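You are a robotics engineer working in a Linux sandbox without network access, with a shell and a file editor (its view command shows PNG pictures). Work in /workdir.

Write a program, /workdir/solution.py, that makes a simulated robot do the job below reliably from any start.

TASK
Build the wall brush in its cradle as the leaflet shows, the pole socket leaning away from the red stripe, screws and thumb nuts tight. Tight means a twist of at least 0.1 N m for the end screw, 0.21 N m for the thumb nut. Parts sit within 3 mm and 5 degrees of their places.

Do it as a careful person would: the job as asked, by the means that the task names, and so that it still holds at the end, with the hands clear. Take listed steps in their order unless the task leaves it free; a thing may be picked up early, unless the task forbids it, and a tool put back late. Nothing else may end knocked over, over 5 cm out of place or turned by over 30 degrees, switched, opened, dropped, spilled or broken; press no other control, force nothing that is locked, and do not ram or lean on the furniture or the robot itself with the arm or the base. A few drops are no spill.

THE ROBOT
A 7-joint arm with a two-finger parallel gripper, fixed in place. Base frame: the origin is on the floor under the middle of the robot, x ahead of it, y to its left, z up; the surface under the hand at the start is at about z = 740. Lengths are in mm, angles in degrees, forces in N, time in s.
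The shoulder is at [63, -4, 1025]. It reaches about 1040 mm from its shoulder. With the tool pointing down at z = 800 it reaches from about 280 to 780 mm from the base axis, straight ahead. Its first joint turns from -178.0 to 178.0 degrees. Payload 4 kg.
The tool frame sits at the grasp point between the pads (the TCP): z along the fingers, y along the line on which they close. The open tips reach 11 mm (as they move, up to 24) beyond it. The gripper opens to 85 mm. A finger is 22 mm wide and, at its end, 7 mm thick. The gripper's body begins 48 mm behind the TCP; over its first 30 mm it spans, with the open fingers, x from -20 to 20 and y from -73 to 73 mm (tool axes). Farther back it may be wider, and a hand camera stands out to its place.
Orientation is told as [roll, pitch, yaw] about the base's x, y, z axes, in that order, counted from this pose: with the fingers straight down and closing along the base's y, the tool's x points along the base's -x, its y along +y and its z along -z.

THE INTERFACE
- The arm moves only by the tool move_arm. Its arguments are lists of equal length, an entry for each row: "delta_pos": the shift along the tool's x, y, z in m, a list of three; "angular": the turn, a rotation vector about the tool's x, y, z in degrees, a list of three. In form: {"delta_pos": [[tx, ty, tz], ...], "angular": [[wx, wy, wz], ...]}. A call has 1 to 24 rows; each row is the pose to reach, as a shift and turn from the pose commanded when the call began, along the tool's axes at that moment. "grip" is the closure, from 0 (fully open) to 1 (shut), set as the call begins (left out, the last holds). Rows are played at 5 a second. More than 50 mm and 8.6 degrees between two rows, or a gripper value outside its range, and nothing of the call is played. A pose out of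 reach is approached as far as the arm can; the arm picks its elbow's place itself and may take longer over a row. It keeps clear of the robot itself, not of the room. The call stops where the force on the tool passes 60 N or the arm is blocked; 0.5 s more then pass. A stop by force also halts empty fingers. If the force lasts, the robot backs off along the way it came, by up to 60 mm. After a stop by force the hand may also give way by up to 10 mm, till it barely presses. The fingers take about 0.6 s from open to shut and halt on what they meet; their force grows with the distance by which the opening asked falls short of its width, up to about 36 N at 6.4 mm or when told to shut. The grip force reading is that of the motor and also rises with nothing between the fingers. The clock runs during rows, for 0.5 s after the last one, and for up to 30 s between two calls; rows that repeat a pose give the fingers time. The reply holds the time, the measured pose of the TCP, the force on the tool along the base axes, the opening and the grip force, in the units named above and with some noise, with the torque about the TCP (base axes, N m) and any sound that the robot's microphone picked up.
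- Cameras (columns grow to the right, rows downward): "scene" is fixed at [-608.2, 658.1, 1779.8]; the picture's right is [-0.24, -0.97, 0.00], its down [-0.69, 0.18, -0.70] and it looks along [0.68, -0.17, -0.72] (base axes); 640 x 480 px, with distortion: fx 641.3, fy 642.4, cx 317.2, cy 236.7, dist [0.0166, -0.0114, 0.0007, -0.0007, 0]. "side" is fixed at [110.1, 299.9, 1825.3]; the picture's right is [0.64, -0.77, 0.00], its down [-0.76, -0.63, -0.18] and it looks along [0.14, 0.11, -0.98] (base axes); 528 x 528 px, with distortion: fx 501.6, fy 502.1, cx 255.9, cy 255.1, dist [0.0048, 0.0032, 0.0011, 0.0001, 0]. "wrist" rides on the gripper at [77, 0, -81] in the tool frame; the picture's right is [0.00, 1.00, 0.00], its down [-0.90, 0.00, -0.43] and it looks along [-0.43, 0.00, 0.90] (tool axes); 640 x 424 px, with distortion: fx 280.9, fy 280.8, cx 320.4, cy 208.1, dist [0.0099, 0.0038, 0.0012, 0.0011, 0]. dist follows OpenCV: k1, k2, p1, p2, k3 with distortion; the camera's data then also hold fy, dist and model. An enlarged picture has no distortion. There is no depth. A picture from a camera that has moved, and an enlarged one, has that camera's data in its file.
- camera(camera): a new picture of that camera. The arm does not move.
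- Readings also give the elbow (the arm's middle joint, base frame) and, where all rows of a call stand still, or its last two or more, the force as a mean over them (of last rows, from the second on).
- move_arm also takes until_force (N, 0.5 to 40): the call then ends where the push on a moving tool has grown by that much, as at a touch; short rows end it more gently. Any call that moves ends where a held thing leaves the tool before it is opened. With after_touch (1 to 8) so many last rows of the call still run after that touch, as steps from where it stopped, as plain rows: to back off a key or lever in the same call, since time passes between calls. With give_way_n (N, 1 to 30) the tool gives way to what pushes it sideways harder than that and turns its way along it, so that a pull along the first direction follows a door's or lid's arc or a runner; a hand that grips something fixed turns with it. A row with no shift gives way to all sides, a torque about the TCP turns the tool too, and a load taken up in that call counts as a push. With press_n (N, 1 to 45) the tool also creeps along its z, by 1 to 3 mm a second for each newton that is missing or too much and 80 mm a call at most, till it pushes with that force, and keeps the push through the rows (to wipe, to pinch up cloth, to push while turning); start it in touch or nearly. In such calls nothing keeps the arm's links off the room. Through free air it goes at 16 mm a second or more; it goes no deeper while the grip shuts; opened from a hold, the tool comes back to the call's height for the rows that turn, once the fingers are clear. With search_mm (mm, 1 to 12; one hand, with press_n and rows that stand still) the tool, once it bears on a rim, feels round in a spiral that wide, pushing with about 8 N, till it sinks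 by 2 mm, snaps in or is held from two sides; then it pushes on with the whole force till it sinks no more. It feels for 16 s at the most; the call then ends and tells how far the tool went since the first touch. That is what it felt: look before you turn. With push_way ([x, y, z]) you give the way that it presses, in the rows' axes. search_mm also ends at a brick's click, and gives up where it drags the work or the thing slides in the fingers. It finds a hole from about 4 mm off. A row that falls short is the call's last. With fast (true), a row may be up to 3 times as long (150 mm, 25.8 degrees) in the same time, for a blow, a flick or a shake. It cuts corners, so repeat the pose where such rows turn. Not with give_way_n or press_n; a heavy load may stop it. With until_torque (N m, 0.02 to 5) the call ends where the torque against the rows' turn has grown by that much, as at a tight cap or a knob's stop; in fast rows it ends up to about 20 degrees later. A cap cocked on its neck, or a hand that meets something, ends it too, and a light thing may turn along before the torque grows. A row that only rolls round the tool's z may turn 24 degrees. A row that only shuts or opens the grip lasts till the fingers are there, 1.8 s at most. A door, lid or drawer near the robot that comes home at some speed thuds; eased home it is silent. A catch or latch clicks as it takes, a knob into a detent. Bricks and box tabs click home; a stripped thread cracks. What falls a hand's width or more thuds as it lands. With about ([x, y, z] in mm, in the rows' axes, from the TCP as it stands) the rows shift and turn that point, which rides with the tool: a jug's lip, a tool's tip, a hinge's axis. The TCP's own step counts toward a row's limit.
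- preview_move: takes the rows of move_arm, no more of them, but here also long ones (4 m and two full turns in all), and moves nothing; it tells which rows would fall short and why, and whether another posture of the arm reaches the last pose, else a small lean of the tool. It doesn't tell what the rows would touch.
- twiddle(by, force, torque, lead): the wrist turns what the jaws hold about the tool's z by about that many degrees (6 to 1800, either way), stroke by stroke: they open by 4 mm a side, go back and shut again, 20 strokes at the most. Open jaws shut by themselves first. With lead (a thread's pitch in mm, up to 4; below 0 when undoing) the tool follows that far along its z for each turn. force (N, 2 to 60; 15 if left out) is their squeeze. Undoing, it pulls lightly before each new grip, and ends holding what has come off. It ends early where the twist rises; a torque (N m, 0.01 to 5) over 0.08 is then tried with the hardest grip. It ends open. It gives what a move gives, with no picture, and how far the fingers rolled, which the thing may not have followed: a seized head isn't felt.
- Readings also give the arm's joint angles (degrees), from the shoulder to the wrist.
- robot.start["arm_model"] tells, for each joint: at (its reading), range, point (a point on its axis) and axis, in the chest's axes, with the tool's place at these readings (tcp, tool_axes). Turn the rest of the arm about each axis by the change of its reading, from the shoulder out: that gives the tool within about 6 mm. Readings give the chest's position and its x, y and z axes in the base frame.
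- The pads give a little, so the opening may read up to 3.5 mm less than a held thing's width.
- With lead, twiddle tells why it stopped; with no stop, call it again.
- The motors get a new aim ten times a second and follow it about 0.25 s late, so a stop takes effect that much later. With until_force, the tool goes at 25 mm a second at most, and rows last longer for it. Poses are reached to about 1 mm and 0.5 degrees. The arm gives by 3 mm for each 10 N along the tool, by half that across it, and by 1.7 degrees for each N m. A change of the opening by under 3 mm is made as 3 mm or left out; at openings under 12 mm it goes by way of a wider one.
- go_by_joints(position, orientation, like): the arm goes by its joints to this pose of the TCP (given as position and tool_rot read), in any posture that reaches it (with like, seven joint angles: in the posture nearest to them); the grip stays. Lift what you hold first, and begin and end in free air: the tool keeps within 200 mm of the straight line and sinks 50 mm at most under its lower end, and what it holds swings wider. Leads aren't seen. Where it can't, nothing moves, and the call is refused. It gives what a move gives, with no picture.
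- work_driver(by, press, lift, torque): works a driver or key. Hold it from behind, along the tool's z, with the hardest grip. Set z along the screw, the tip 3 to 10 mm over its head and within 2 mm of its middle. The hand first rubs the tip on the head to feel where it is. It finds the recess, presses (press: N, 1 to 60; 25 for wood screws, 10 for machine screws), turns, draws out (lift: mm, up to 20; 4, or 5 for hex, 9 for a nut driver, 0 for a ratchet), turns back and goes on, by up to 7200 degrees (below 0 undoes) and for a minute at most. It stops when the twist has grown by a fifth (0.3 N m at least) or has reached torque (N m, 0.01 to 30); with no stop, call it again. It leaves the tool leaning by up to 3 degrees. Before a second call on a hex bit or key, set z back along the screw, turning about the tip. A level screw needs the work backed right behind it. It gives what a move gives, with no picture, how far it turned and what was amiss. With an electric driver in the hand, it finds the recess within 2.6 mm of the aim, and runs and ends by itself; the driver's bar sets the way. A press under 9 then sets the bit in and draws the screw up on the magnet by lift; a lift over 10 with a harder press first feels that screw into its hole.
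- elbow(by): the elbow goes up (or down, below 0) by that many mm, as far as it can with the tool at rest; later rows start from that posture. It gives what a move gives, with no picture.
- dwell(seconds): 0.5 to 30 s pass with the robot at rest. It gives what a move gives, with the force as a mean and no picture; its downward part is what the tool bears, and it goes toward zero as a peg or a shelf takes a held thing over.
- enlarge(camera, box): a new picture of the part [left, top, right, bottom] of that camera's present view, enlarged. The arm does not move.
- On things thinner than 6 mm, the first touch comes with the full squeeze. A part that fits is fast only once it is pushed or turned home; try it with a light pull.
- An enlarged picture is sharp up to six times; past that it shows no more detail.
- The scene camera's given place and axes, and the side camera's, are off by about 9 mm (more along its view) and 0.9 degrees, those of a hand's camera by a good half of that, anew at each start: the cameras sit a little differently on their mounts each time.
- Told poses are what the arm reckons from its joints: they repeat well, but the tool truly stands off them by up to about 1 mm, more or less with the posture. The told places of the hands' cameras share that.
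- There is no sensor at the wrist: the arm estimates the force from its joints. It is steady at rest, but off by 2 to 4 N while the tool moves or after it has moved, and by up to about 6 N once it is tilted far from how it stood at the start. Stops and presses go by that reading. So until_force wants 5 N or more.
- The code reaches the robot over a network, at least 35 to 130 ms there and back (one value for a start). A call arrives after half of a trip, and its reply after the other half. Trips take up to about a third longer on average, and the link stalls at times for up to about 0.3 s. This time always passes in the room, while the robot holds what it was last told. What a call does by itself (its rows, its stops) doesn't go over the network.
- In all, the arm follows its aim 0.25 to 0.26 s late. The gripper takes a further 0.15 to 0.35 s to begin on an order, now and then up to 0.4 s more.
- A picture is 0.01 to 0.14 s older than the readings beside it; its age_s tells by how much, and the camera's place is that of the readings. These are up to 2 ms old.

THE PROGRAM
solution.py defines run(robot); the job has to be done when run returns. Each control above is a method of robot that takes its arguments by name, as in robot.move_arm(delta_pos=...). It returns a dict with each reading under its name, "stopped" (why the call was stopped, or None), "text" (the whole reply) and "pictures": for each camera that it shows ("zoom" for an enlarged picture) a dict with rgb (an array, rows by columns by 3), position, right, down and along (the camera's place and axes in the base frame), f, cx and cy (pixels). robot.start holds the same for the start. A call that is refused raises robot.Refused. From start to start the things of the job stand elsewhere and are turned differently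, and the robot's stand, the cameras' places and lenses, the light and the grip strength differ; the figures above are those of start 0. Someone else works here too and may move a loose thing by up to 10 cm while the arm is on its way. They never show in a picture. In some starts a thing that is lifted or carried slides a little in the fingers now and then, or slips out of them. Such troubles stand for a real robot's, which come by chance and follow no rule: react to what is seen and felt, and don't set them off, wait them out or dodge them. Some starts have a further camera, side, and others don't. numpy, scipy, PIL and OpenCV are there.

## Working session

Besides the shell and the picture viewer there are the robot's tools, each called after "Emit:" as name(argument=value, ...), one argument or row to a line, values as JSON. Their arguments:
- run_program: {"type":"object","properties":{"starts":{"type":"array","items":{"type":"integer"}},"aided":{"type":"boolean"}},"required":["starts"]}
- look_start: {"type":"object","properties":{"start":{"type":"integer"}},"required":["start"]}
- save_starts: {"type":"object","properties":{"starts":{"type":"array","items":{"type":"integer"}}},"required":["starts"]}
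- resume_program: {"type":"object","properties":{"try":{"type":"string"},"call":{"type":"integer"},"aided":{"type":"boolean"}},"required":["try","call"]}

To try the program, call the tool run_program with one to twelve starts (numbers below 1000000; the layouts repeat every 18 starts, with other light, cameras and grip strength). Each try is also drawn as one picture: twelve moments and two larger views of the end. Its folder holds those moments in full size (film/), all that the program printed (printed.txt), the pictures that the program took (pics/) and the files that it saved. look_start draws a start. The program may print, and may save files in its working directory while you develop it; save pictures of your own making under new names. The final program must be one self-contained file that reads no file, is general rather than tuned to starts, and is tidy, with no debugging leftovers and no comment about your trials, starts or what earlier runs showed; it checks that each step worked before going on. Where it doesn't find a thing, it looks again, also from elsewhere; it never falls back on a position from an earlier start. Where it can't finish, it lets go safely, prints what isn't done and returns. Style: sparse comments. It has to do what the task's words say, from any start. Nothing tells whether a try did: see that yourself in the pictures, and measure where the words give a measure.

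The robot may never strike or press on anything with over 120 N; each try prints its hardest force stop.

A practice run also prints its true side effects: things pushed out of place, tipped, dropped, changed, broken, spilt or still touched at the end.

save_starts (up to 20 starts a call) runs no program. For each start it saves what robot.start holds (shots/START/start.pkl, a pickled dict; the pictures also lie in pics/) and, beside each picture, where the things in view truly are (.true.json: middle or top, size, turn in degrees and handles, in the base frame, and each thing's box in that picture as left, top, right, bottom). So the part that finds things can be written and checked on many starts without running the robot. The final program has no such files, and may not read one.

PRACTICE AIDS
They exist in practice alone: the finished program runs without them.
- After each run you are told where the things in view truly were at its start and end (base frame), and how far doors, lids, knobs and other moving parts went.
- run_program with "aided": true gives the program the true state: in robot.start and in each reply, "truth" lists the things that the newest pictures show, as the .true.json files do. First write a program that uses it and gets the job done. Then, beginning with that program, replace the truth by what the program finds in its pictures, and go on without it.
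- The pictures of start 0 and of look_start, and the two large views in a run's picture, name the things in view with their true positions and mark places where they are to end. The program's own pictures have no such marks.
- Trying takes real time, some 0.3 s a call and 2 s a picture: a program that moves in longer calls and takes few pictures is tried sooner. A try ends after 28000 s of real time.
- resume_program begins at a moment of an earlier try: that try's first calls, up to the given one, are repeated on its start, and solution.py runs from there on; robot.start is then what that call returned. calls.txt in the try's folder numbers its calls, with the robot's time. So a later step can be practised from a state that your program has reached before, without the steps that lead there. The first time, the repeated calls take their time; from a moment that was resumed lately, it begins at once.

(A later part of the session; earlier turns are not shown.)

```bash
cd /workdir; cat dev/p6*.py dev/p7*.py
```

```text
# ---------------------------------------------------------------- the chart of the table

TABLE_TOP, TALLEST = 740.0, 280.0
SURVEYS = [(560, -90), (620, 90), (500, -90)]
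STOCK = {TOOL_BLOCK: 1, DRIVER: 1, BACK: 1, FRAME: 1, SOCKET: 1, YELLOW: 1, WHITE: 2, REST: 1, BLACK: 2,
         SCREW_BLOCK: 1, NUT: 2, SCREW: 2}
DRIVER_HOLE = shift(z=6)


class Thing:
    def __init__(self, shape, pose, built=False):
        self.shape, self.pose, self.built = shape, pose, built

    @property
    def boxes(self):
        return placed(self.pose, self.shape.boxes)

    @property
    def place(self):
        return self.pose[:3, 3]


def boxes_of(things):
    return [item for thing in things for item in thing.boxes]


def find_cradle(plan, views):
    """The red stripe that has the cradle's plate beside it."""
    def plated(pose):
        return Plan(pose @ shift(y=8), (110, 25), 4).paint(
            views, 8, lambda view: tinted(view.colours, 'dark') | tinted(view.colours, 'blue')).mean()

    found = plan.match(CRADLE, views, 3)
    found += [(score, pose @ shift(y=-68) @ turn(z=180)) for score, pose in found]
    score, pose = max(found, key=lambda item: item[0] + plated(item[1]))
    if score < 0.25:
        raise Trouble('the cradle was not seen')
    return pose


def find_leaflet(cradle, views):
    plan = Plan(cradle @ shift(y=250), (420, 150), 4)
    allowed = (np.abs(plan.xs) < 200) & (np.abs(plan.ys) < 110)[:, None]
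    return plan.match(LEAFLET, views, 1, allowed, np.arange(-35, 35, 1.5))[0][1]


def find_table(cradle, views):
    """The outline of the table top."""
    plan = Plan(cradle, (750, 450), 5)
    brown = plan.paint(views, 0, lambda view: tinted(view.colours, 'table')) > 0.5
    labels = ndimage.label(ndimage.binary_closing(ndimage.binary_opening(brown), iterations=2))[0]
    largest = labels == np.bincount(labels[labels > 0], minlength=1).argmax()
    return hull(plan.points(0)[largest])


def steepest(views, point, count=3):
    seen = [view for view in views if view.inside(view.project(point), 8)
            and not hidden(view.camera[:3, 3], point[None], view.hand())[0]]
    return sorted(seen, key=lambda view: unit(point - view.camera[:3, 3])[2])[:count]


def socket_seen(pose, view):
    """The pixels that a socket at this pose accounts for, less those that speak against it."""
    mask = np.zeros(view.open.shape, np.uint8)
    for solid in SOCKET_SOLIDS:
        cv2.fillConvexPoly(mask, hull(np.clip(view.project(apply(pose, solid)), -2e4, 2e4)).astype(np.int32), 1)
    return ((tinted(view.colours, 'steel') - 0.6) * view.open * mask).sum()


def best_of(fits):
    return max(fits, key=lambda found: found[1])


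def refine(shape, pose, views, veils=()):
    """The pose of a loose thing near this one, and a mark from 0 to 1 for how well it is seen there."""
    views = steepest(views, apply(pose, [0, 0, shape.top]))
    if not views:
        return pose, 0.0
    if shape is SCREW:
        cell = max(0.8 / scale_at(views[0], pose[:3, 3]), 0.3)
        plan = Plan(pose, (27, 21), cell)
        allowed = np.hypot(plan.xs, plan.ys[:, None]) < 7
        score, pose = plan.match(SCREW, views, 1, allowed, np.r_[-24:25:4, 156:205:4])[0]
        if cell < 0.4:
            pose, mark = best_of(snug(SCREW, pose @ turn(z=angle), views[0], (5, 3, 0, 0, 0, 14)) for angle in (0, 180))
            return pose, min(2 * score, 1.6 * mark)
        return pose, score
    wide = (9, 7, 5, 2.5, 1, 0.6)
    if isinstance(shape, Fallen):
        return best_of(fit(shape, pose @ turn(z=angle), views, TIPPED, wide, veils)
                       for angle in range(0, shape.period or 1, 90))
    if shape is FRAME:
        return fit(shape, pose, views, LEANING, wide, veils)
    if shape is SOCKET:
        pose = max(pose, pose @ turn(z=180), key=lambda side: sum(socket_seen(side, view) for view in views))
    flat = fit(shape, pose, views, veils=veils)
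    if shape is BACK and flat[1] < 0.5:
        return best_of([flat, fit(shape, pose, views, LEANING, wide, veils)])
    return flat


def states(kind):
    """The ways in which this kind of part can rest on the table."""
    return kind.fallen if kind is DRIVER else [kind] + kind.fallen


def spot(shape, plan, views, others, table, count):
    """The likeliest places of this kind of thing, as (mark, pose), best first."""
    points = plan.points(3)
    in_the_way = [thing for thing in others if not (shape is FRAME and thing.shape in (CRADLE, REST))
                  and not (shape is REST and thing.shape is FRAME)]
    allowed = (inset(table, points) > -4) & (distance(points, boxes_of(in_the_way)) > min(shape.radius / 2, 9))
    found = []
    for score, pose in plan.match(shape, views, count, allowed, raised=10.0 * (shape is FRAME)):
        if score > 0.1:
            pose, share = refine(shape, pose, views, boxes_of(others))
            found.append(((score + share) / 2, pose))
    found.sort(key=lambda item: -item[0])
    return [item for i, item in enumerate(found) if all(gap(item[1], better[1])[0] > 12 for better in found[:i])]


# ---------------------------------------------------------------- looking about

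def surround(point, radius):
    return np.asarray(point) + radius * np.r_[np.eye(3)[:2], -np.eye(3)[:2]]


class Bench:
    """Knows what stands where, moves the hand between these things and looks for them."""

    def __init__(self, robot):
        self.arm = Arm(robot)
        self.eye = Eye(self.arm)
        self.things, self.lost, self.cradle, self.outline = [], [], None, None
        self.level, self.unknown = TABLE_TOP, TALLEST
        self.held, self.in_hand, self.sought = None, None, None

    def others(self, *without):
        return [thing for thing in self.things if thing is not self.held and thing not in without]

    def obstacles(self, *without, sunk=0.0):
        return boxes_of(self.others(*without)) + [box(3000, 3000, (0, self.level + self.unknown - sunk))]

    def bulk(self):
        """Points on the hand and on what it holds."""
        points = np.r_[finger_points(round(self.arm.opening)), BODY_POINTS]
        if self.held:
            points = np.r_[points, skin(placed(self.in_hand, self.held.shape.boxes), 14)]
        return points

    def travel(self, goal):
        self.arm.travel(goal, self.bulk(), self.obstacles())

    def view_of(self, shape, pose, margin=10.0):
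        corners = skin(placed(pose, [(centre, half + margin) for centre, half in shape.boxes]), 40)
        return self.eye.look(corners)

    def vantage(self, point, away, skip=0):
        """A free pose from which the camera looks steeply down on the point."""
        arm, sight = self.arm, apply(turn(y=-18), UP)
        outward, now = bearing(point - arm.shoulder), yaw_and_lean(arm.pose)[0]
        choices = []
        for spin, out, side in itertools.product(range(-120, 121, 30), range(0, 50, 8), (-12, 0, 12)):
            yaw, lean = outward - 180 + spin, polar(out, outward) + polar(side, outward + 90)
            pose = tool_pose((0, 0, 0), yaw, lean)
            pose[:3, 3] = point - apply(pose, self.eye.mount[:3, 3] + away * sight)
            slant = np.degrees(np.arccos(-(pose[:3, :3] @ sight)[2]))
            choices.append((slant + 0.3 * norm(lean) + 0.06 * abs(wrap(yaw - now)), pose))
        poses = np.array([pose for _, pose in sorted(choices, key=lambda choice: choice[0])])
        points, boxes = self.bulk(), self.obstacles()
        free = (pose for pose in poses[arm.slack(poses) > 3] if arm.clearance(pose, points, boxes)[0] > 25)
        for pose in itertools.islice(free, skip, None):
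            return pose
        raise Trouble('there is no place to look from')

    def survey(self, radius=560.0, side=-90.0):
        """Pictures of the whole table, taken along an arc."""
        arm, views = self.arm, []
        bearings = self.middle + np.linspace(-42, 58, 7) * -np.sign(side)
        if abs(wrap(bearing(arm.pose[:3, 3] - arm.shoulder) - bearings[0])) > 50:
            bearings = bearings[::-1]
        for angle in bearings:
            pose = tool_pose([*(arm.shoulder[:2] + polar(radius, angle)), self.level + 340], angle + side)
            self.travel(pose)
            views.append(self.eye.look(apply(pose, [[160, -350, 340], [160, 350, 340], [-200, 0, 340]])))
        return views

    def get_bearings(self):
        """Finds the cradle, calibrates the camera on its stripe and charts the table."""
        arm, scene = self.arm, self.arm.robot.start['pictures']['scene']
        rgb, camera = scene['rgb'].astype(float), camera_pose(scene)
        rows, cols = np.nonzero((rgb[..., 2] > 1.5 * rgb[..., 0]) & (rgb[..., 2] > 40))
        rays = np.c_[cols - scene['cx'], rows - scene['cy'], np.full(len(rows), scene['f'])] @ camera[:3, :3].T
        blue = camera[:3, 3] + rays * ((self.level + 15 - camera[2, 3]) / rays[:, 2:]) - arm.shoulder
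        blue = blue[norm(blue[:, :2]) < 950]
        self.middle = bearing(np.median(blue, 0) if len(blue) > 50 else arm.pose[:3, 3] - arm.shoulder)
        arm.line(shift(z=max(self.level + 350 - arm.pose[2, 3], 1)) @ arm.pose)
        arm.raise_elbow()
        arm.mend_posture()
        for radius, side in SURVEYS:
            self.things, self.unknown, self.eye.error = [], TALLEST, np.eye(4)
            views = self.survey(radius, side)
            self.eye.balance_on(views)
            plan = Plan(shift(*arm.shoulder[:2], self.level) @ turn(z=self.middle - 90) @ shift(y=560), (600, 380), 3)
            try:
                cradle = find_cradle(plan, views)
                self.things = [Thing(LEAFLET, find_leaflet(cradle, views)),
                               Thing(DRIVER, plan.match(DRIVER, views)[0][1])]
                self.unknown = 100.0
                cradle = self.calibrate(cradle)
            except Trouble as trouble:
                print(f'{trouble}; looking again')
                continue
            self.cradle, self.level = Thing(CRADLE, cradle, built=True), cradle[2, 3]
            self.things, self.unknown = [self.cradle], 0.0
            return self.chart(views, first=True)
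        raise Trouble('the cradle was not found')

    def calibrate(self, cradle):
        stripe, views = apply(cradle, [0, -34, 8]), []
        facing = bearing(stripe - self.arm.shoulder) - 180
        for spin, x, y, height in [(135, 0, 0, 160), (90, 0, -140, 160), (90, 0, 140, 160), (45, 0, 0, 160),
                                   (0, -110, 0, 130), (-45, 0, 0, 160), (-90, 0, 0, 260), (-135, 0, 0, 160)]:
            pose = tool_pose(stripe, facing + spin) @ shift(-x, -y, -height)
            if self.arm.slack(pose)[0] > 1 and self.arm.clearance(pose, self.bulk(), self.obstacles())[0] > 15:
                self.travel(pose)
                views.append(self.eye.look(apply(cradle, [[x, y, 8] for x in (-125, 125) for y in (-60, 45)])))
        cradle, share = calibrate(self.eye, views, cradle)
        note('calibrated', untwist(self.eye.error), untwist(cradle), share, len(views))  #dev
        if share < 0.6 or len(views) < 4:
            raise Trouble('the stripe was not seen well')
        return cradle

    def count(self, kind):
        return sum(thing.shape.kind is kind for thing in self.things)

    def misses(self, kind, pose):
        """How often this kind of thing was sought here in vain."""
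        return sum(lost.shape.kind is kind and gap(lost.pose, pose)[0] < 25 for lost in self.lost)

    def chart(self, views, first=False):
        """Replaces what is known of the loose things by what these pictures show."""
        cradle = self.cradle.pose
        self.outline = find_table(cradle, views)
        self.things = [thing for thing in self.things if thing.built or thing is self.held]
        self.things.append(Thing(LEAFLET, find_leaflet(cradle, views)))
        for kind, count in STOCK.items():
            for shape in states(kind):
                missing = count - self.count(kind)
                if missing > 0 and (shape is kind or not first):
                    plan = Plan(cradle @ shift(y=-20), (620, 330), 3 if shape.radius > 20 else 2)
                    found = spot(shape, plan, views, self.others(), self.outline, missing + 3)
                    note('chart', shape.name, [round(mark, 2) for mark, _ in found], *[err(shape, pose) for _, pose in found[:missing]])  #dev
                    found = sorted(((mark - 0.15 * self.misses(kind, pose), pose) for mark, pose in found),
                                   key=lambda item: -item[0])
                    least = 0.12 if shape is SCREW else 0.4 if shape is kind else 0.5
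                    self.things += [Thing(shape, pose) for mark, pose in found[:missing] if mark > least]
            if kind is DRIVER and self.count(TOOL_BLOCK) and not self.count(DRIVER):
                self.things.append(Thing(DRIVER, self.loose(TOOL_BLOCK).pose @ DRIVER_HOLE))

    def loose(self, kind):
        """The nearest thing of this kind that is not built in yet."""
        for arc in SURVEYS + [None]:
            found = [thing for thing in self.things if thing.shape.kind is kind and not thing.built]
            if found:
                return min(found, key=lambda thing: norm(thing.place - self.cradle.place))
            if arc:
                self.chart(self.survey(*arc))
        raise Trouble(f'no {kind.name} was found')

    def sight(self, thing):
        """Looks at a loose thing from here; True if it is about where it was thought to be."""
        if thing.shape is DRIVER:
            return self.sight_driver(thing)
        view = self.view_of(thing.shape, thing.pose)
        pose, mark = refine(thing.shape, thing.pose, [view], boxes_of(self.others(thing)))
        note('sight', thing.shape.name, mark, untwist(inv(thing.pose) @ pose), err(thing.shape, pose), show=(view, thing.shape, pose))  #dev
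        if mark > 0.45:
            thing.pose = pose
        return mark > 0.45

    def sight_driver(self, driver):
        """Looks at the tool block; True if the screwdriver stands in it."""
        if not self.sight(self.loose(TOOL_BLOCK)):
            return False
        driver.pose = self.loose(TOOL_BLOCK).pose @ DRIVER_HOLE
        view = self.eye.look(apply(driver.pose, lathe((84, 50), (190, 50))))
        pose, share = fit(DRIVER, driver.pose, [view], (1, 1, 1, 1.5, 1.5, 0.02), (8, 5, 2, 1))
        note('standing', share, untwist(inv(driver.pose) @ pose), err(DRIVER, pose), show=(view, DRIVER, pose))  #dev
        return share > 0.25

    def recognise(self, kind, middle, reach, view, count):
        """The likeliest things of this kind within reach of the middle, upright or fallen, as (mark, thing)."""
        found = []
        for shape in states(kind):
            plan = Plan(shift(*middle[:2], self.level), [reach + shape.radius] * 2, np.clip(shape.radius / 12, 1.5, 3))
            found += [(mark + 0.08 * (shape is kind), Thing(shape, pose))
                      for mark, pose in spot(shape, plan, [view], self.others(), self.outline, count)]
        found.sort(key=lambda item: -item[0])
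        note('recognise', [(round(mark, 2), states(kind).index(thing.shape), thing.place[:2].round()) for mark, thing in found[:4]], show=found and (view, found[0][1].shape, found[0][1].pose))  #dev
        return [(mark, thing) for mark, thing in found if mark > (0.28 if kind is SCREW else 0.55)]

    def look_down(self, point, away, radius, unknown, skip=0):
        """A picture from above, the hand keeping clear of unknown things of this height."""
        self.unknown = unknown
        try:
            self.travel(self.vantage(point, away, skip))
        finally:
            self.unknown = 0.0
        return self.eye.look(surround(point, radius))

    def search(self, thing):
        """Looks round the place from which a thing has gone; it is forgotten if it is not there."""
        kind, middle = thing.shape.kind, np.r_[thing.place[:2], self.level]
        away, unknown = {DRIVER: (440, 200), TOOL_BLOCK: (440, 100)}.get(kind, (340, 100))
        self.things.remove(thing)
        for skip in (0, 9):
            view = self.look_down(middle, away, 140 + kind.radius, unknown, skip)
            for _, found in self.recognise(kind, middle, 145, view, 4)[:2]:
                if kind.fallen:
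                    near = self.look_down(found.place, 190 + 1.5 * found.shape.radius, 20 + 1.7 * found.shape.radius, 50)
                    found = next((other for _, other in self.recognise(kind, found.place, 25, near, 1)), None)
                if found:
                    thing.shape, thing.pose = found.shape, found.pose
                    return self.things.append(thing)
        self.lost.append(thing)
```

```bash
cd /workdir; cat dev/p8*.py
```

```text
# ---------------------------------------------------------------- grasps

Grasp = collections.namedtuple('Grasp', 'pose width cost final spare', defaults=[16])


def pinch(width, floor, spin, lean, x=0.0, roll=0.0):
    """The tool's pose in a part's frame, with the lowest corner of the fingers at the height of floor."""
    rise = np.abs(np.sin(np.radians([lean, roll]))) @ [11, width / 2 + 7.5]
    return shift(x, 0, floor + rise) @ turn(z=spin) @ turn(x=roll) @ turn(y=lean) @ TOOL_DOWN @ shift(z=-fingertip(width))


@functools.lru_cache(None)
def grasps(shape):
    """Ways to hold a part; those that are not final only serve to fetch it nearer."""
    def tilted(lean):
        return abs(lean) * (1 if lean > 0 else 1.6)

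    if isinstance(shape, Fallen):
        return list(righting_pinches(shape))
    if shape in (FRAME, BACK):
        return [Grasp(pinch(50, 1 if roll else 2, spin, lean, x, roll), 50, tilted(lean) + abs(x) / 3 + 4 * abs(roll), not roll)
                for spin in (0, 180) for lean in range(-24, 33, 4) for x in (0, -12, 12, -24, 24, -40, 40)
                for roll in (0, -3, 3, -6, 6, -9, 9) if (shape is FRAME or abs(x) < 30) and not (roll and x % 24)]
    if shape is SOCKET:
        return [Grasp(TUBE @ shift(z=66) @ turn(z=spin) @ turn(y=lean) @ TOOL_DOWN, 30,
                      0.3 * abs(wrap(spin - 90, 180)) + 0.3 * tilted(lean)
                      + 0.5 * slope(TUBE @ turn(z=spin) @ turn(y=lean)), True)
                for spin in range(0, 360, 15) for lean in range(-45, 46, 5)]
    if shape is NUT:
        return [Grasp(pinch(28, 6, spin, lean), 28, tilted(lean), lean == 0)
                for spin in range(0, 360, 15) for lean in (0, 6, 12, 18, 26, 34, -8, -16)]
    if shape is SCREW:
        return [screw_pinch(spin, lean, offset) for spin in range(0, 360, 90) for lean in range(-36, 37, 4)
                for offset in (0, -8.5, 8.5) if offset * lean <= 70]
    if shape is DRIVER:
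        return [Grasp(shift(z=154) @ turn(z=spin) @ TOOL_DOWN, 28, 0, True) for spin in range(0, 360, 60)]
    return [Grasp(pinch(46 if spin % 180 else 36, 39.5, spin, lean), 46 if spin % 180 else 36, tilted(lean),
                  spin % 180 == 0 and -16 <= lean <= 28)
            for spin in range(0, 360, 90) for lean in range(-28, 41, 4)]


def screw_pinch(spin, lean, offset):
    """By the head, or else end to end; the more the pads lean, the nearer their low corner takes it."""
    width, along = (26, 13) if spin % 180 else (11, 22.7)
    pose, point = pinch(width, 0.6, spin, lean), apply(SCREW_AXIS, [0, 0, along])
    corner = offset or -np.sign(lean) * max(11 - 3 / max(abs(np.sin(np.radians(lean))), 0.1), 0)
    level = pose[:3, 0] * [1, 1, 0]
    pose = shift(*level * (apply(inv(pose), point)[0] - corner) / (level @ level)) @ pose
    final = spin == 180 and -32 <= lean <= -8 and not offset
    return Grasp(pose, width, abs(lean + 20) if final else abs(lean) + 25 * (width > 11) + 2 * abs(offset), final)


def righting_pinches(shape):
    """Pinches on a fallen part; with the final ones the hand clears the table after the part is turned up, too."""
    def clear(pose):
        return apply(pose, finger_points(shape.width))[:, 2].min() > 0.4 and apply(pose, BODY_POINTS)[:, 2].min() > 9

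    for spin, lean in itertools.product((90, 270), range(-64, 65, 4)):
        pose = shift(*shape.spot) @ turn(z=spin) @ turn(y=lean) @ TOOL_DOWN @ shift(z=6 - fingertip(shape.width))
        after = slope(shape.righted @ pose @ TOOL_DOWN)
        final = after < 66 and clear(shape.righted @ pose)
        if clear(pose):
            yield Grasp(pose, shape.width, max(abs(lean), after * final) / 2 + 8 * (lean < 0), final)


def turned(shape, pose):
    """The poses of a part that are as good as this one."""
    if shape is SCREW:
        return [pose @ SCREW_AXIS @ turn(z=angle) @ inv(SCREW_AXIS) for angle in range(0, 360, 10)]
    return [pose @ turn(z=angle) for angle in range(0, 360, shape.period or 15)]


def alike(shape, pose, like):
    return min(turned(shape, pose), key=lambda other: gap(other, like)[1])


def drawn_back(shape, tool):
    """The tool's pose with the fingers clear of the part."""
    return tool @ shift(z=-{SOCKET: 58, DRIVER: 66}.get(shape, 42))


# ---------------------------------------------------------------- taking and putting

class Handler(Bench):
    """Takes things up and puts them down."""

    def room(self, poses, opening, boxes):
        """The fingers' clearance, or that of the body of the hand less a margin."""
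        return min(self.arm.clearance(poses, finger_points(opening), boxes).min(),
                   self.arm.clearance(poses, BODY_POINTS, boxes).min() - 5)

    def pickings(self, thing, pose, choices):
        """Those grasps that the arm can make on the thing at this pose, each with a cost."""
        arm, boxes = self.arm, self.obstacles(thing, sunk=10)
        tools = np.array([[pose @ grasp.pose, drawn_back(thing.shape, pose @ grasp.pose)] for grasp in choices])
        slack = arm.slack(tools).reshape(-1, 2).min(1)
        out = []
        for i in sorted(np.flatnonzero(slack > 2), key=lambda i: choices[i].cost)[:260]:
            for spare in (16, 8):
                room = self.room([tools[i, 0], tools[i, 0] @ shift(z=-20), tools[i, 1]], choices[i].width + spare, boxes)
                if room > 1:
                    cost = choices[i].cost + 3 * max(8 - room, 0) + max(10 - slack[i], 0) + 2 * (16 - spare)
                    out.append((cost, choices[i]._replace(spare=spare)))
                if not -4 < room <= 1:
                    break
            if len(out) >= 70:
                break
        return out

    def choose(self, pickings, targets, boxes, limit=160):
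        """The best grasp and target, as (cost, grasp, target), or None."""
        pairs = [(cost, grasp, target) for cost, grasp in pickings for target in targets]
        if not pairs:
            return None
        tools = np.array([target @ grasp.pose for _, grasp, target in pairs])
        slack = np.minimum(self.arm.slack(tools), self.arm.slack(shift(z=45) @ tools))
        costs = np.array([pair[0] for pair in pairs]) + 0.7 * np.maximum(20 - slack, 0)
        best = None
        for i in [i for i in np.argsort(costs) if slack[i] > 3][:limit]:
            if best and costs[i] > best[0]:
                break
            _, grasp, target = pairs[i]
            room = self.room([tools[i], shift(z=45) @ tools[i]], round(grasp.width) + 12, boxes)
            cost = costs[i] + 2 * max(14 - room, 0)
            if room > 2 and (not best or cost < best[0]):
                best = cost, grasp, target
        return best

    def free_places(self, thing, shape):
        """Lists of poses in which the thing, as this shape, can be left within easy reach, the best first."""
        if shape is DRIVER:
            hole = self.loose(TOOL_BLOCK).pose @ DRIVER_HOLE
            yield from ([hole], turned(DRIVER, hole))
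            return
        points = Plan(self.cradle.pose, (460, 260), 20).points(0).reshape(-1, 3)
        boxes, cloud, small = boxes_of(self.others(thing)), skin(shape.boxes, 12), min(shape.radius, 30)
        room = np.min([distance(points + UP * z, boxes) for z in (5, 45, 90)] + [inset(self.outline, points)], 0)
        cost = (np.maximum(small + 50 - room, 0) * 4 + np.abs(norm((points - self.arm.shoulder)[:, :2]) - 560)
                + 0.25 * norm(points - thing.place))
        tried = [np.zeros(3)]
        for point in points[[i for i in np.argsort(cost) if room[i] > small + 12]]:
            poses = [shift(*point) @ turn(z=yaw) for yaw in range(0, 360, 20)] * bool(norm(tried - point).min() > 25)
            poses = [pose for pose in poses if distance(apply(pose, cloud), boxes).min() > 12
                     and inset(self.outline, apply(pose, cloud)).min() > 0]
            if poses:
                tried.append(point)
                yield poses

    def plan(self, thing, targets):
        """A grasp, where to go with it, and whether that is a target or first a place on the table."""
        shape, choices = thing.shape, grasps(thing.shape)
        finals = sorted((grasp for grasp in choices if grasp.final), key=lambda grasp: grasp.cost)
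        if isinstance(shape, Fallen):
            stands = itertools.islice(self.free_places(thing, shape.following), 5)
            targets = [place @ shape.righted for places in stands for place in places]
            beyond = self.obstacles(thing, sunk=16)
        else:
            beneath = [other for other in self.things if other.built and other.shape is not SOCKET]
            beyond = self.obstacles(thing, *([] if shape in (SCREW, DRIVER) else beneath))
        direct = self.choose(self.pickings(thing, thing.pose, finals), targets, beyond)
        note('plan', shape.name, direct and (round(direct[0]), direct[1].spare, untwist(direct[1].pose @ TOOL_DOWN)))  #dev
        pickings = [] if shape is DRIVER or (direct and direct[0] < 60) else self.pickings(thing, thing.pose, choices)
        for places in itertools.islice(self.free_places(thing, shape), 0 if not pickings else 4 if direct else 20):
            options = []
            for place in places:
                first = self.choose(pickings, [place], self.obstacles(thing, sunk=16), 12)
                then = first and self.choose(self.pickings(thing, place, finals[:30]), targets, beyond)
                if then and (not direct or then[0] < direct[0] - 20):
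                    options.append((first[0] + 2 * then[0], first[1], place))
            if options:
                return min(options, key=lambda option: option[0])[1:] + (False,)
        if direct:
            return direct[1], direct[2], True
        raise Trouble(f'the {shape.name} cannot be reached')

    def take(self, kind, targets):
        """Grips a loose part so that it can go to one of the targets, and returns that target."""
        for _ in range(12):
            target = self.go_for(self.loose(kind), targets)
            if self.held:
                return target
        raise Trouble(f'the {kind.name} could not be taken')

    def go_for(self, thing, targets):
        """Takes the thing, or else does what must come first: finds it anew, fetches it nearer or sets it up."""
        shape, planned, self.sought = thing.shape, thing.pose, thing
        grasp, target, direct = self.plan(thing, targets)
        if abs(self.arm.asked - grasp.width - grasp.spare) > 1:
            self.arm.grip(grasp.width + grasp.spare)
        self.travel(drawn_back(shape, planned @ grasp.pose))
        if not self.sight(thing):
            self.search(thing)
        elif np.less(gap(planned, thing.pose), (6, 12)).all():
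            self.pick(thing, grasp)
            if not direct:
                self.set_down(target)
            elif isinstance(shape, Fallen):
                thing.shape, self.in_hand = shape.following, self.in_hand @ inv(shape.righted)
                self.set_down(target @ inv(shape.righted))
        return target

    def pick(self, thing, grasp):
        arm, goal = self.arm, thing.pose @ grasp.pose
        arm.line(drawn_back(thing.shape, goal) @ shift(z=8))
        if arm.line(goal, step=4, until_force=9):
            raise Trouble(f'the fingers met something at the {thing.shape.name}')
        if gap(arm.pose, goal)[0] > 0.7:
            arm.settle(goal, 0.5)
        arm.grip(0)
        note('pick', thing.shape.name, arm.opening, arm.reply['gripper_force'], arm.force, untwist(inv(goal) @ arm.pose))  #dev
        if not -4.5 < arm.opening - grasp.width < (4 if thing.shape.kind is DRIVER else 2):
            arm.grip(grasp.width + grasp.spare)
            raise Trouble(f'the fingers did not close on the {thing.shape.name}')
        askew = untwist(inv(goal) @ arm.pose) * [1, 0, 1, 0, 1, 0]
        self.held, self.in_hand, arm.load = thing, inv(grasp.pose @ twist(askew)), arm.opening
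        arm.line(arm.within_reach(shift(z=82 if thing.shape is DRIVER else 14) @ arm.pose), step=6)
        self.check_hold()

    def tool_for(self, pose):
        return pose @ inv(self.in_hand)

    def check_hold(self):
        """Measures how the part sits in the fingers."""
        shape = self.held.shape
        if not isinstance(shape, Fallen):
            pose, mark = {SCREW: self.held_screw, DRIVER: self.held_driver}.get(shape, self.held_face)()
            if mark < 0.3:
                raise Trouble(f'the {shape.name} is not seen in the fingers')
            self.in_hand = pose

    def held_face(self):
        shape = self.held.shape
        view = self.view_of(shape, self.arm.pose @ self.in_hand, 6)
        pose, share = fit(shape, self.in_hand, [view], (1.5, 1.5, 0.5, 0.5, 0.5, 1), held=True)
        loose, better = fit(shape, self.in_hand, [view], (5, 5, 5, 8, 8, 8), (9, 7, 4, 2, 1, 0.6), held=True)
        note('hold', shape.name, share, untwist(inv(self.in_hand) @ pose), better, untwist(inv(self.in_hand) @ loose), err(shape, self.arm.pose @ pose), show=(view, shape, view.tool @ pose))  #dev
        return (loose, better) if better > share + 0.2 else (pose, share)

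    def held_screw(self):
        view = self.eye.look(surround((self.arm.pose @ self.in_hand)[:3, 3], 25))
        pose, mark = snug(SCREW, view.tool @ self.in_hand, view, (1.5, 1.2, 0.5, 0, 1.5, 5))
        note('outline', mark, untwist(inv(view.tool @ self.in_hand) @ pose), err(SCREW, pose), show=(view, SCREW, pose))  #dev
        return inv(view.tool) @ pose, mark

    def held_driver(self):
        """The handle tells how far the screwdriver has slid, the bit how it leans."""
        view = self.eye.look(apply(self.arm.pose @ self.in_hand, lathe((-10, 40), (125, 44))))
        pose, share = fit(DRIVER, self.in_hand, [view], (3, 3, 20, 0.02, 0.02, 0), (14, 14, 8, 4, 2, 1, 0.6), held=True)
        note('handle', share, untwist(inv(self.in_hand) @ pose), show=(view, DRIVER, view.tool @ pose))  #dev
        view = self.eye.look(surround((self.arm.pose @ pose)[:3, 3], 20))
        bit, mark = snug(BIT, view.tool @ pose, view, (3, 3, 0, 0, 0, 12))
        x, y = (inv(view.tool @ pose) @ bit)[:2, 3] * (mark > 0.35)
        note('bit', mark, untwist(inv(view.tool @ pose) @ bit), 'tip', (inv(view.tool) @ bit)[:3, 3], err(DRIVER, bit), show=(view, BIT, bit))  #dev
        return pose @ shift(x, y) @ turn(np.degrees(y / 105), -np.degrees(x / 105)), share

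    def lower(self, target, force=8.0):
        """Sinks the part straight onto the target till it bears; returns how far it stays above."""
        arm, goal = self.arm, self.tool_for(target)
        height = arm.pose[2, 3] - goal[2, 3]
        steps = np.r_[np.arange(height - 3, 3, -3), np.arange(min(3, height - 0.5), -4, -0.8)]
        arm.play([shift(z=z) @ goal for z in steps], until_force=force)
        note('lower', self.held.shape.name, str(arm.reply['stopped'])[:30], arm.force, untwist(inv(target) @ arm.pose @ self.in_hand))  #dev
        return arm.pose[2, 3] - goal[2, 3]

    def feel_in(self, target, reach, press=10.0):
        """Feels round for the opening with the part bearing on its rim; returns how far it stays above."""
        arm = self.arm
        arm.play([arm.pose], rest=1, press_n=press, search_mm=reach, push_way=(-arm.pose[2, :3]).tolist())
        note('feel', arm.reply['text'].replace('\n', ' | ')[:60], arm.reply['stopped'], arm.reply['text'][-300:].replace('\n', ' | '), arm.force, untwist(inv(target) @ arm.pose @ self.in_hand))  #dev
        return arm.pose[2, 3] - self.tool_for(target)[2, 3]

    def seat(self, target, height, within=1.8):
        """Brings the part home from this height above its place."""
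        for reach in (3, 5):
            self.arm.settle(self.tool_for(shift(z=height) @ target))
            if self.lower(target) < within or self.feel_in(target, reach) < within:
                return
            self.arm.line(self.tool_for(shift(z=height + 6) @ target), step=8)
            self.check_hold()
        raise Trouble(f'the {self.held.shape.name} did not go home')

    def release(self, pose):
        arm, thing = self.arm, self.held
        thing.pose, self.held, self.sought = pose, None, None
        arm.grip(arm.opening + 12)
        arm.line(arm.within_reach(drawn_back(thing.shape, arm.pose)), step=10)
        return thing

    def set_down(self, place):
        """Puts the screwdriver into its block, or a part on the bare table."""
        if self.held.shape is DRIVER:
            return self.sheathe(place)
        self.travel(self.arm.within_reach(self.tool_for(shift(z=22) @ place)))
        self.check_hold()
        self.arm.line(self.tool_for(shift(z=9) @ place))
        self.lower(place)
        return self.release(place)

    def sheathe(self, place):
        block = self.loose(TOOL_BLOCK)
        self.travel(self.tool_for(shift(z=88) @ place))
        self.check_hold()
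        spin = heading(inv(block.pose) @ place)
        if not self.sight(block):
            self.search(block)
            raise Trouble('the tool block has moved')
        place = block.pose @ DRIVER_HOLE @ turn(z=spin)
        self.seat(place, 70, 6)
        driver = self.release(place)
        if not self.sight(driver):
            self.sought = driver
            raise Trouble('the screwdriver does not stand in its block')
        return driver

    def put_away(self):
        thing = self.held
        picking = [(0, Grasp(inv(self.in_hand), self.arm.opening, 0, False))]
        for places in self.free_places(thing, thing.shape):
            choice = self.choose(picking, places, self.obstacles(thing, sunk=16))
            if choice:
                return self.set_down(choice[2])
        raise Trouble(f'there is no room to put the {thing.shape.name} down')

    def recover(self):
        """Frees the hand after a step that went wrong, and looks again at the part that it was after."""
        arm, thing = self.arm, self.held or self.sought
        if self.held and arm.load is not None:
            arm.line(arm.within_reach(shift(z=45) @ arm.pose), step=8)
            self.put_away()
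            return
        if self.held:
            self.held, thing.pose = None, shift(*(arm.pose @ self.in_hand)[:2, 3], self.level)
            arm.grip(40)
        else:
            arm.line(arm.within_reach(arm.pose @ shift(z=-45)), step=10)
        self.sought = None
        if thing in self.things and not thing.built:
            self.search(thing)
```

```bash
cd /workdir; cat dev/p9*.py; cat dev/devrun.py dev/build.py dev/off.py dev/n.sh
```

```text
# ---------------------------------------------------------------- the job

BLOCKS = (WHITE, BLACK, YELLOW, BLACK, WHITE)
SCREW_TWIST, NUT_TWIST = 0.25, 0.32
NUT_START, NUT_TRAVEL, NUT_PITCH, STROKE = 30.5, 7.5, 1.25, 75.0


class Job(Handler):
    def __init__(self, robot):
        super().__init__(robot)
        self.tight, self.hand_clear = set(), False

    def built(self, shape, x=0):
        """The part that is built in at this place along the cradle, or None."""
        return next((thing for thing in self.things if thing.shape is shape and thing.built
                     and abs(apply(inv(self.cradle.pose), thing.place)[0] - x) < 20), None)

    def remeasure(self, thing, around=None):
        """Fits a built part afresh from where the hand is; True if it is in its place."""
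        view = self.view_of(thing.shape, thing.pose) if around is None else self.eye.look(around)
        veils = boxes_of(self.others(thing, self.cradle))
        if self.held:
            veils += placed(self.arm.pose @ self.in_hand, self.held.shape.boxes)
        pose, share = fit(thing.shape, thing.pose, [view], (2, 2, 0.05, 0.02, 0.02, 0.6), (4, 2, 1, 0.6), veils)
        note('remeasure', thing.shape.name, share, untwist(inv(thing.pose) @ pose), err(thing.shape, pose), show=(view, thing.shape, pose))  #dev
        found = share > 0.4 and np.less(gap(pose, thing.pose), (5, 4)).all()
        if found:
            thing.pose = pose
        return found

    def confirm(self, check, thing):
        """Makes the check from here, and if it fails, from two other places."""
        for skip in (0, 12):
            if check(thing):
                return True
            self.travel(self.vantage(thing.place, 230, skip))
        return check(thing)

    def build_in(self, pose):
        thing = self.release(pose)
        if not self.confirm(self.remeasure, thing):
            raise Trouble(f'the {thing.shape.name} is not seen in its place')
        thing.built = True

    def lay_frame(self):
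        place = self.cradle.pose @ shift(z=LEDGE)
        target = self.take(FRAME, turned(FRAME, place))
        self.travel(self.tool_for(shift(z=26) @ target))
        self.check_hold()
        self.seat(target, 12)
        self.build_in(place)

    def set_block(self, shape, x):
        frame, window = self.built(FRAME), shift(x, 0, FRAME.top - 38)
        target = self.take(shape, turned(shape, frame.pose @ window))
        self.travel(self.tool_for(shift(z=62) @ target))
        self.arm.line(self.tool_for(shift(z=50) @ target))
        self.check_hold()
        self.remeasure(frame, surround(apply(frame.pose, [x, 0, FRAME.top]), 80))
        target = alike(shape, frame.pose @ window, target)
        self.arm.settle(self.tool_for(shift(z=42) @ target), 0.9)
        if self.arm.line(self.tool_for(shift(z=19) @ target), step=3, until_force=8):
            raise Trouble('the bristles missed the window')
        self.seat(target, 15)
        self.build_in(target)

    def lay_back(self):
        place = self.built(FRAME).pose @ shift(z=FRAME.top)
        target = self.take(BACK, turned(BACK, place))
        self.travel(self.tool_for(shift(z=30) @ target))
        self.check_hold()
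        self.seat(target, 13)
        self.build_in(place)
        self.travel(self.vantage(place[:3, 3], 280))
        self.remeasure(self.built(BACK))

    def find_head(self, head):
        """Measures where a screw's head stands; False if there is none."""
        view = self.eye.look(surround(head.place, 20))
        veils = placed(self.arm.pose @ self.in_hand, self.held.shape.boxes) if self.held else ()
        pose, mark = snug(HEAD, head.pose, view, (2, 2, 0.3, 0, 0, 0), veils)
        note('head', mark, untwist(inv(head.pose) @ pose), show=(view, HEAD, pose))  #dev
        if mark > 0.5:
            head.pose = pose
        return mark > 0.5

    def stand_screw(self, x):
        hole = self.built(BACK).pose @ shift(x, 0, BACK.top)

        def sunk(depth):
            return hole @ shift(z=-depth) @ inv(SCREW_AXIS)

        target = self.take(SCREW, turned(SCREW, sunk(4)))
        self.travel(self.tool_for(shift(z=36) @ target))
        self.check_hold()
        self.seat(alike(SCREW, sunk(8), target), 13)
        self.things.remove(self.release(sunk(17)))
        head = Thing(HEAD, hole @ shift(z=9), built=True)
        if not self.confirm(self.find_head, head):
            raise Trouble('the screw does not stand in its hole')
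        self.things.append(head)

    def poised(self, head, height, roll):
        """The tool straight down with the bit's tip this high over the head and the last joint near roll."""
        poses = [tool_pose(head.place + UP * height, yaw) @ shift(*-self.in_hand[:3, 3]) for yaw in range(0, 360, 10)]
        return poses[np.abs(self.arm.posture(poses)[0][:, 6] - roll).argmin()]

    def drive_screw(self, x):
        arm, head, level = self.arm, self.built(HEAD, x), self.built(BACK).place[2] + BACK.top
        if not self.held:
            self.take(DRIVER, turned(DRIVER, shift(z=20) @ head.pose))
        seen = False
        for roll in (30, -50, 110):
            self.travel(self.poised(head, 32, roll))
            self.check_hold()
            if not self.find_head(head):
                continue
            seen = True
            arm.settle(self.poised(head, 5, roll), 0.5, self.in_hand[:3, 3])
            for _ in range(6):
                stopped = arm.call('work_driver', by=3600, press=10, lift=4, torque=SCREW_TWIST)['stopped']
                if stopped:
                    break
            ended = arm.pose
            arm.line(shift(z=30) @ ended, step=6)
            self.check_hold()
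            arm.unwind()
            tip = (ended @ self.in_hand)[:3, 3]
            note('driven', stopped, tip - head.place, tip[2] - level, self.in_hand[:3, 3])  #dev
            if norm((tip - head.place)[:2]) < 6:
                head.pose[2, 3] = level + np.clip(tip[2] - level + 2.8, 4, 9)
                if stopped and 'twist' in stopped and tip[2] - level < 3.3:
                    return self.tight.add(x)
        if not seen:
            self.things.remove(head)
        raise Trouble('the screw did not come tight' if seen else 'the screw is not in its hole')

    def driver_stowed(self):
        return any(thing.shape is DRIVER for thing in self.others())

    def stow_driver(self):
        if self.held:
            self.put_away()
        elif self.loose(DRIVER).shape is not DRIVER:
            self.go_for(self.loose(DRIVER), [])

    def set_socket(self):
        back = self.built(BACK)
        self.take(SOCKET, [back.pose @ shift(z=BACK.top)])
        self.travel(self.tool_for(back.pose @ shift(z=BACK.top + 42)))
        self.check_hold()
        self.remeasure(back)
        self.seat(back.pose @ shift(z=BACK.top), 25)
        self.build_in(back.pose @ shift(z=BACK.top))

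    def stroke_start(self, x, sunk=0.0):
        """The tool's pose on a nut, such that a stroke from there clears the socket's tube."""
        nut, spin = self.built(BACK).pose @ shift(x, 0, NUT_START), 55 if x < 0 else 200
        return shift(z=-sunk) @ min((nut @ pinch(28, 6, spin + side, 0) for side in (0, 180)),
                                    key=lambda pose: abs(self.arm.posture(pose @ turn(z=STROKE / 2))[0][0, 6]))

    def stroke(self, start, torque=NUT_TWIST, by=STROKE):
        """Turns a nut by one stroke and rolls back; returns how far that draws it down and whether the twist rose."""
        arm = self.arm
        reply = arm.call('twiddle', by=by, force=15, torque=torque, lead=NUT_PITCH)
        arm.asked = arm.opening
        arm.line(start, spin=8)
        return reply['fingers rolled'] / 360 * NUT_PITCH, 'twist' in (reply['stopped'] or '')

    def find_nut(self, nut):
        """Measures how high a nut sits on its stud; False if it is not there."""
        view = self.view_of(NUT, nut.pose)
        pose, share = fit(NUT, nut.pose, [view], (0.5, 0.5, 5, 0.02, 0.02, 0))
        note('nut', share, untwist(inv(nut.pose) @ pose), err(NUT, pose), show=(view, NUT, pose))  #dev
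        if share > 0.3:
            nut.pose = shift(z=pose[2, 3] - nut.place[2]) @ nut.pose
        return share > 0.3

    def confirm_nut(self, nut):
        """Lifts the hand off the nut and returns how far the nut is down."""
        self.arm.line(shift(z=30) @ self.arm.pose, step=8)
        if not self.confirm(self.find_nut, nut):
            nut.built, self.sought = False, nut
            raise Trouble('the thumb nut is not on its stud')
        return self.sunk(nut)

    def sunk(self, nut):
        return self.built(BACK).place[2] + NUT_START - nut.place[2]

    def start_nut(self, x):
        back = self.built(BACK)

        def target():
            return shift(*apply(back.pose, [x, 0, NUT_START])) @ turn(z=heading(self.stroke_start(x) @ self.in_hand))

        self.take(NUT, turned(NUT, back.pose @ shift(x, 0, NUT_START)))
        self.travel(self.tool_for(shift(z=32) @ target()))
        self.check_hold()
        self.remeasure(back)
        self.seat(target(), 10)
        nut = self.held
        nut.pose, nut.built, self.held, self.arm.load = target(), True, None, None
        self.stroke(self.arm.pose)
        self.confirm_nut(nut)

    def tighten_nut(self, x):
        arm, nut = self.arm, self.built(NUT, x)
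        sunk, firm = np.clip(self.sunk(nut), 0, NUT_TRAVEL), 0
        if gap(arm.pose, shift(z=30) @ self.stroke_start(x, sunk))[0] > 8:
            arm.grip(44)
            self.travel(shift(z=30) @ self.stroke_start(x, sunk))
        arm.line(shift(z=22) @ self.stroke_start(x, sunk))
        if arm.line(self.stroke_start(x, sunk), step=4, until_force=9):
            raise Trouble('the fingers met something at the thumb nut')
        for _ in range(44):
            drawn, rose = self.stroke(self.stroke_start(x, sunk))
            sunk, firm = min(sunk + drawn, NUT_TRAVEL), firm + 1 if rose else 0
            if firm == 2:
                self.stroke(self.stroke_start(x, sunk), NUT_TWIST + 0.15, 30)
                break
        nut.pose = shift(z=self.sunk(nut) - sunk) @ nut.pose
        if self.confirm_nut(nut) < NUT_TRAVEL - 2.5 or firm < 2:
            raise Trouble('the thumb nut is not tight on the socket')
        self.tight.add(x)

    def stand_back(self):
        self.travel(self.vantage(self.built(BACK).place, 330))
        self.hand_clear = True

    def steps_left(self):
        """The steps that are not done, in their order, each as its name, its method and the method's arguments."""
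        steps = [(self.cradle, 'finding the cradle', self.get_bearings),
                 (self.built(FRAME), 'the frame', self.lay_frame)]
        steps += [(self.built(shape, x), f'the {shape.name} at {x} mm', self.set_block, shape, x)
                  for shape, x in zip(BLOCKS, WINDOWS)]
        steps += [(self.built(BACK), 'the back', self.lay_back)]
        steps += [(self.built(HEAD, x), f'the screw at {x} mm', self.stand_screw, x) for x in SCREW_HOLES]
        steps += [(x in self.tight, f'tightening the screw at {x} mm', self.drive_screw, x) for x in SCREW_HOLES]
        steps += [(self.driver_stowed(), 'putting the screwdriver back', self.stow_driver),
                  (self.built(SOCKET), 'the socket', self.set_socket)]
        for x in STUDS:
            steps += [(self.built(NUT, x), f'the thumb nut at {x} mm', self.start_nut, x),
                      (x in self.tight, f'tightening the thumb nut at {x} mm', self.tighten_nut, x)]
        steps += [(self.hand_clear, 'taking the hand away', self.stand_back)]
        return [step for done, *step in steps if not done]

    def free_hand(self):
        """Recovers from a step that went wrong; as a last resort it lowers what it holds and lets go."""
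        for _ in range(4):
            try:
                return self.recover()
            except Exception as trouble:
                print(f'recovering: {trouble}')
                note('TROUBLE recovering', trouble, '' if isinstance(trouble, Trouble) else traceback.format_exc())  #dev
        if self.held:
            with contextlib.suppress(Trouble):
                self.arm.line(shift(z=self.level - self.arm.pose[2, 3]) @ self.arm.pose, step=5, until_force=8)
                self.release(self.arm.pose @ self.in_hand)

    def build(self):
        tries = collections.Counter()
        while self.steps_left():
            name, method, *arguments = self.steps_left()[0]
            tries[name] += 1
            if tries[name] > 6:
                return
            try:
                method(*arguments)
                stepped(self, name)  #dev
            except Exception as trouble:
                print(f'{name}: {trouble}')
                note('TROUBLE', name, trouble, '' if isinstance(trouble, Trouble) else traceback.format_exc())  #dev
                self.free_hand()
                stepped(self, 'recovery')  #dev


def run(robot):
    job = Job(robot)
    job.build()
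    left = [step[0] for step in job.steps_left()]
    print('Not done: ' + '; '.join(left) if left else 'The brush is built.')


import pickle, base64, time, traceback
np.set_printoptions(suppress=True, precision=1, linewidth=200)
NM={'brush frame':FRAME,'brush back':BACK,'vinyl bristle block':WHITE,'concrete bristle block':BLACK,'grout bristle block':YELLOW,'pole socket':SOCKET,'thumb nut':NUT,'tool block':TOOL_BLOCK,'end screw':SCREW,'frame rest':REST,'screw block':SCREW_BLOCK,'leaflet':LEAFLET,'cross screwdriver':DRIVER}
SHAPES={s.name:s for s in list(NM.values())+[CRADLE,HEAD]}
SHAPES.update({f'{k.name}#{i}':s for k in list(SHAPES.values()) for i,s in enumerate(k.fallen)})
KEY={v:k for k,v in SHAPES.items()}
DEV=dict(n=0,truth=[],log=[],shown=0)
def err(shape,pose):
    pose=pose@shape.rest; shape=shape.kind
    c=[t for t in DEV['truth'] if NM.get(t['name']) is shape]
    if not c: return ''
    pts=skin(shape.boxes,50); mid=apply(pose,(pts.min(0)+pts.max(0))/2)
    t=min(c,key=lambda t:norm(mid-t['centre']))
    return f"[true {np.array(t['centre'])-mid} y{wrap(t['yaw']-heading(pose),shape.period or 1e-9):.0f} t{t['tilt']}]"
def note(*a,show=None):
    line=f"{DEV['n']} "+' '.join(f'{x:.2f}' if isinstance(x,(float,np.floating)) else str(x) for x in a)
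    open('notes.txt','a').write(line+'\n')
    if show:
        v,sh,T=show; im=np.clip(v.colours[...,::-1],0,255).astype(np.uint8).copy()
        for p in v.project(apply(T,contour(v,sh,T)[0])):
            if abs(p).max()<5000: cv2.circle(im,(int(round(p[0]*16)),int(round(p[1]*16))),10,(0,255,0),-1,cv2.LINE_AA,4)
        cv2.imwrite(f"fit_{DEV['n']:04d}_{a[0]}.jpg",im)
class Proxy:
    def __init__(s,robot): s._r=robot; s.clock=0; s.start=robot.start; s.Refused=robot.Refused
    def __getattr__(s,name):
        f=getattr(s._r,name)
        def g(**k):
            DEV['n']+=1
            r=f(**k); s.clock=r.get('clock') or s.clock
            if r.get('position') is not None: open('moves.txt','a').write(f"{DEV['n']} {name} {len(k.get('delta_pos',[]))} {np.array(k.get('delta_pos',[[0]])[-1])*1000} {np.array(k.get('angular',[[0]])[-1])} -> {r['position']} {r['tool_rot']} F{r['contact_force']} M{r.get('moment')} w{r['gripper_width']} q{r['joint angles']} {r['stopped'] or ''}\n")
            if r.get('truth') and r.get('pictures'): DEV['truth']=r['truth']
            if name not in('move_arm','enlarge','elbow') and (name!='twiddle' or r['stopped']): note(name,k,r['text'][:900].replace('\n',' | '))
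            elif r.get('stopped') and 'until_force' not in k: note('stopped',r['stopped'])
            for l in r['text'].split('\n'):
                if 'sound' in l or 'thud' in l or 'click' in l: note('sound',l[:200])
            return r
        return g
def dump(job,i):
    st=dict(i=i,n=DEV['n'],things=[(KEY[t.shape],t.pose,t.built) for t in job.things],error=job.eye.error,balance=job.eye.balance,
            outline=job.outline,level=job.level,middle=getattr(job,'middle',0),asked=job.arm.asked,load=job.arm.load,
            held=job.things.index(job.held) if job.held else None,in_hand=job.in_hand,tight=job.tight,reply={k:v for k,v in job.arm.reply.items() if k not in('pictures','truth')},
            start={k:(v if k!='pictures' else {'wrist':dict(v['wrist'],rgb=v['wrist']['rgb'].shape)}) for k,v in job.arm.robot.start.items() if k!='truth'})
    pickle.dump(st,open(f"ck_{DEV['n']:04d}_{i}.pkl",'wb'))
def restore(robot,st):
    now=robot.start; s=st['start']; s['pictures']['wrist']['rgb']=np.zeros(s['pictures']['wrist']['rgb'],np.uint8)
    robot.start=s; job=Job(robot)
    job.arm.read(now if now.get('position') is not None else st.get('reply',{})); job.tight=st.get('tight',set())
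    job.things=[Thing(SHAPES[n],p,b) for n,p,b in st['things']]; job.cradle=job.things[0]
    job.eye.error,job.eye.balance,job.outline,job.level,job.middle,job.unknown=st['error'],st['balance'],st['outline'],st['level'],st['middle'],0.0
    job.arm.asked,job.arm.load,job.in_hand=st['asked'],st['load'],st['in_hand']; job.held=None if st['held'] is None else job.things[st['held']]
    DEV['n']=st['n']; return job
class Halt(BaseException): pass
def stepped(job,name):
    note('== done',name,job.arm.robot.clock,round(time.process_time())); DEV['i']=DEV.get('i',0)+1; dump(job,DEV['i'])
    if name==LAST: raise Halt
def run(robot):
    robot=Proxy(robot)
    if STATE: st=pickle.loads(base64.b64decode(STATE)); job=restore(robot,st); DEV['i']=st['i']
    else: job=Job(robot)
    DEV['job']=job
    try: experiment(job) if 'experiment' in globals() else job.build()
    except Halt: pass
    left=[step[0] for step in job.steps_left()]; note('END',left[:2]); print('Not done: '+left[0] if left else 'The brush is built.')
"""build.py final | dev [last] [ck.pkl] [experiment.py]"""
import sys,glob,base64
src=''.join(open(f).read() for f in sorted(glob.glob('/workdir/dev/p[1-9]*_*.py')))
if sys.argv[1]=='final':
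    src=''.join(l for l in src.splitlines(True) if not l.rstrip().endswith('#dev'))
else:
    a=sys.argv[2:]; last=[x for x in a if not x.endswith(('.pkl','.py'))]; ck=[x for x in a if x.endswith('.pkl')]; ex=[x for x in a if x.endswith('.py')]
    src+=open('/workdir/dev/devrun.py').read()+f"\nLAST={last[0] if last else None!r}\nSTATE={base64.b64encode(open(ck[0],'rb').read()) if ck else None!r}\n"
    for e in ex: src+=open(e).read()
compile(src,'solution.py','exec'); open('/workdir/solution.py','w').write(src)
import os; os.chdir('/tmp')
exec(open('/workdir/dev/load.py').read())
exec(open('/workdir/dev/devrun.py').read())
class R0:
    start={}; Refused=Exception
def offline(ck):
    st=pickle.load(open(ck,'rb')); r=R0(); r.start={}
    return restore(r,st)
def note(*a,show=None): print(*a)

import json
def picture(job,f,opening):
    m=json.load(open(f[:-4]+'.json')); m['rgb']=cv2.imread(f)[...,::-1]; return View(job.eye,m,opening)
def drawsil(v,items,crop=None):
    im=np.clip(v.colours[...,::-1],0,255).astype(np.uint8).copy()
    for sh,T,col in items:
        for p in v.project(apply(T,contour(v,sh,T)[0])): cv2.circle(im,(int(round(p[0]*16)),int(round(p[1]*16))),9,col,-1,cv2.LINE_AA,4)
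    if crop:
        c=v.project(items[0][1][:3,3]); k=scale_at(v,items[0][1][:3,3])*crop/160
        im=cv2.warpAffine(im,np.array([[k,0,c[0]-160*k],[0,k,c[1]-160*k]]),(320,320),flags=cv2.WARP_INVERSE_MAP|cv2.INTER_LINEAR)
    return im
def zooms(d): return sorted(glob.glob(f'/workdir/runs/{d}/pics/*_zoom.png'),key=lambda f:int(os.path.basename(f).split('_')[0]))
def shots(d,job):
    """{call number: View} of a try"""
    calls=[int(l.split()[0].rstrip('.:')) for l in open(f'/workdir/runs/{d}/calls.txt') if 'enlarge' in l]
    w={int(l.split()[0]):float(l.split(' w')[-1].split()[0]) for l in (x.split(' q[')[0] for x in open(f'/workdir/runs/{d}/moves.txt'))}
    class D(dict):
        def __missing__(s,n): return picture(job,s.files[n],w[max(k for k in w if k<=n)])
    o=D(); o.files=dict(zip(calls,zooms(d))); return o
def tile(ims,cols,scale=1,out='/tmp/m.png'):
    ims=[cv2.resize(i,None,fx=scale,fy=scale,interpolation=cv2.INTER_AREA) for i in ims]
    h,w=max(i.shape[0] for i in ims),max(i.shape[1] for i in ims)
    ims=[np.pad(i,((0,h-i.shape[0]),(0,w-i.shape[1]),(0,0))) for i in ims]; ims+=[ims[0]*0]*(-len(ims)%cols)
    cv2.imwrite(out,np.vstack([np.hstack(ims[i:i+cols]) for i in range(0,len(ims),cols)]))
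def cks(d): return sorted(glob.glob(f'/workdir/runs/{d}/ck_*.pkl'))
import glob
#!/bin/bash
# short view of a try's notes
sed -E 's/\| (gripper_force|joint angles|elbow|chest position|chest axes|clock|tool_rot): [^|]*//g; s/stopped in row [0-9]+: the force o/F/' /workdir/runs/$1/notes.txt | cut -c1-${2:-230}
```

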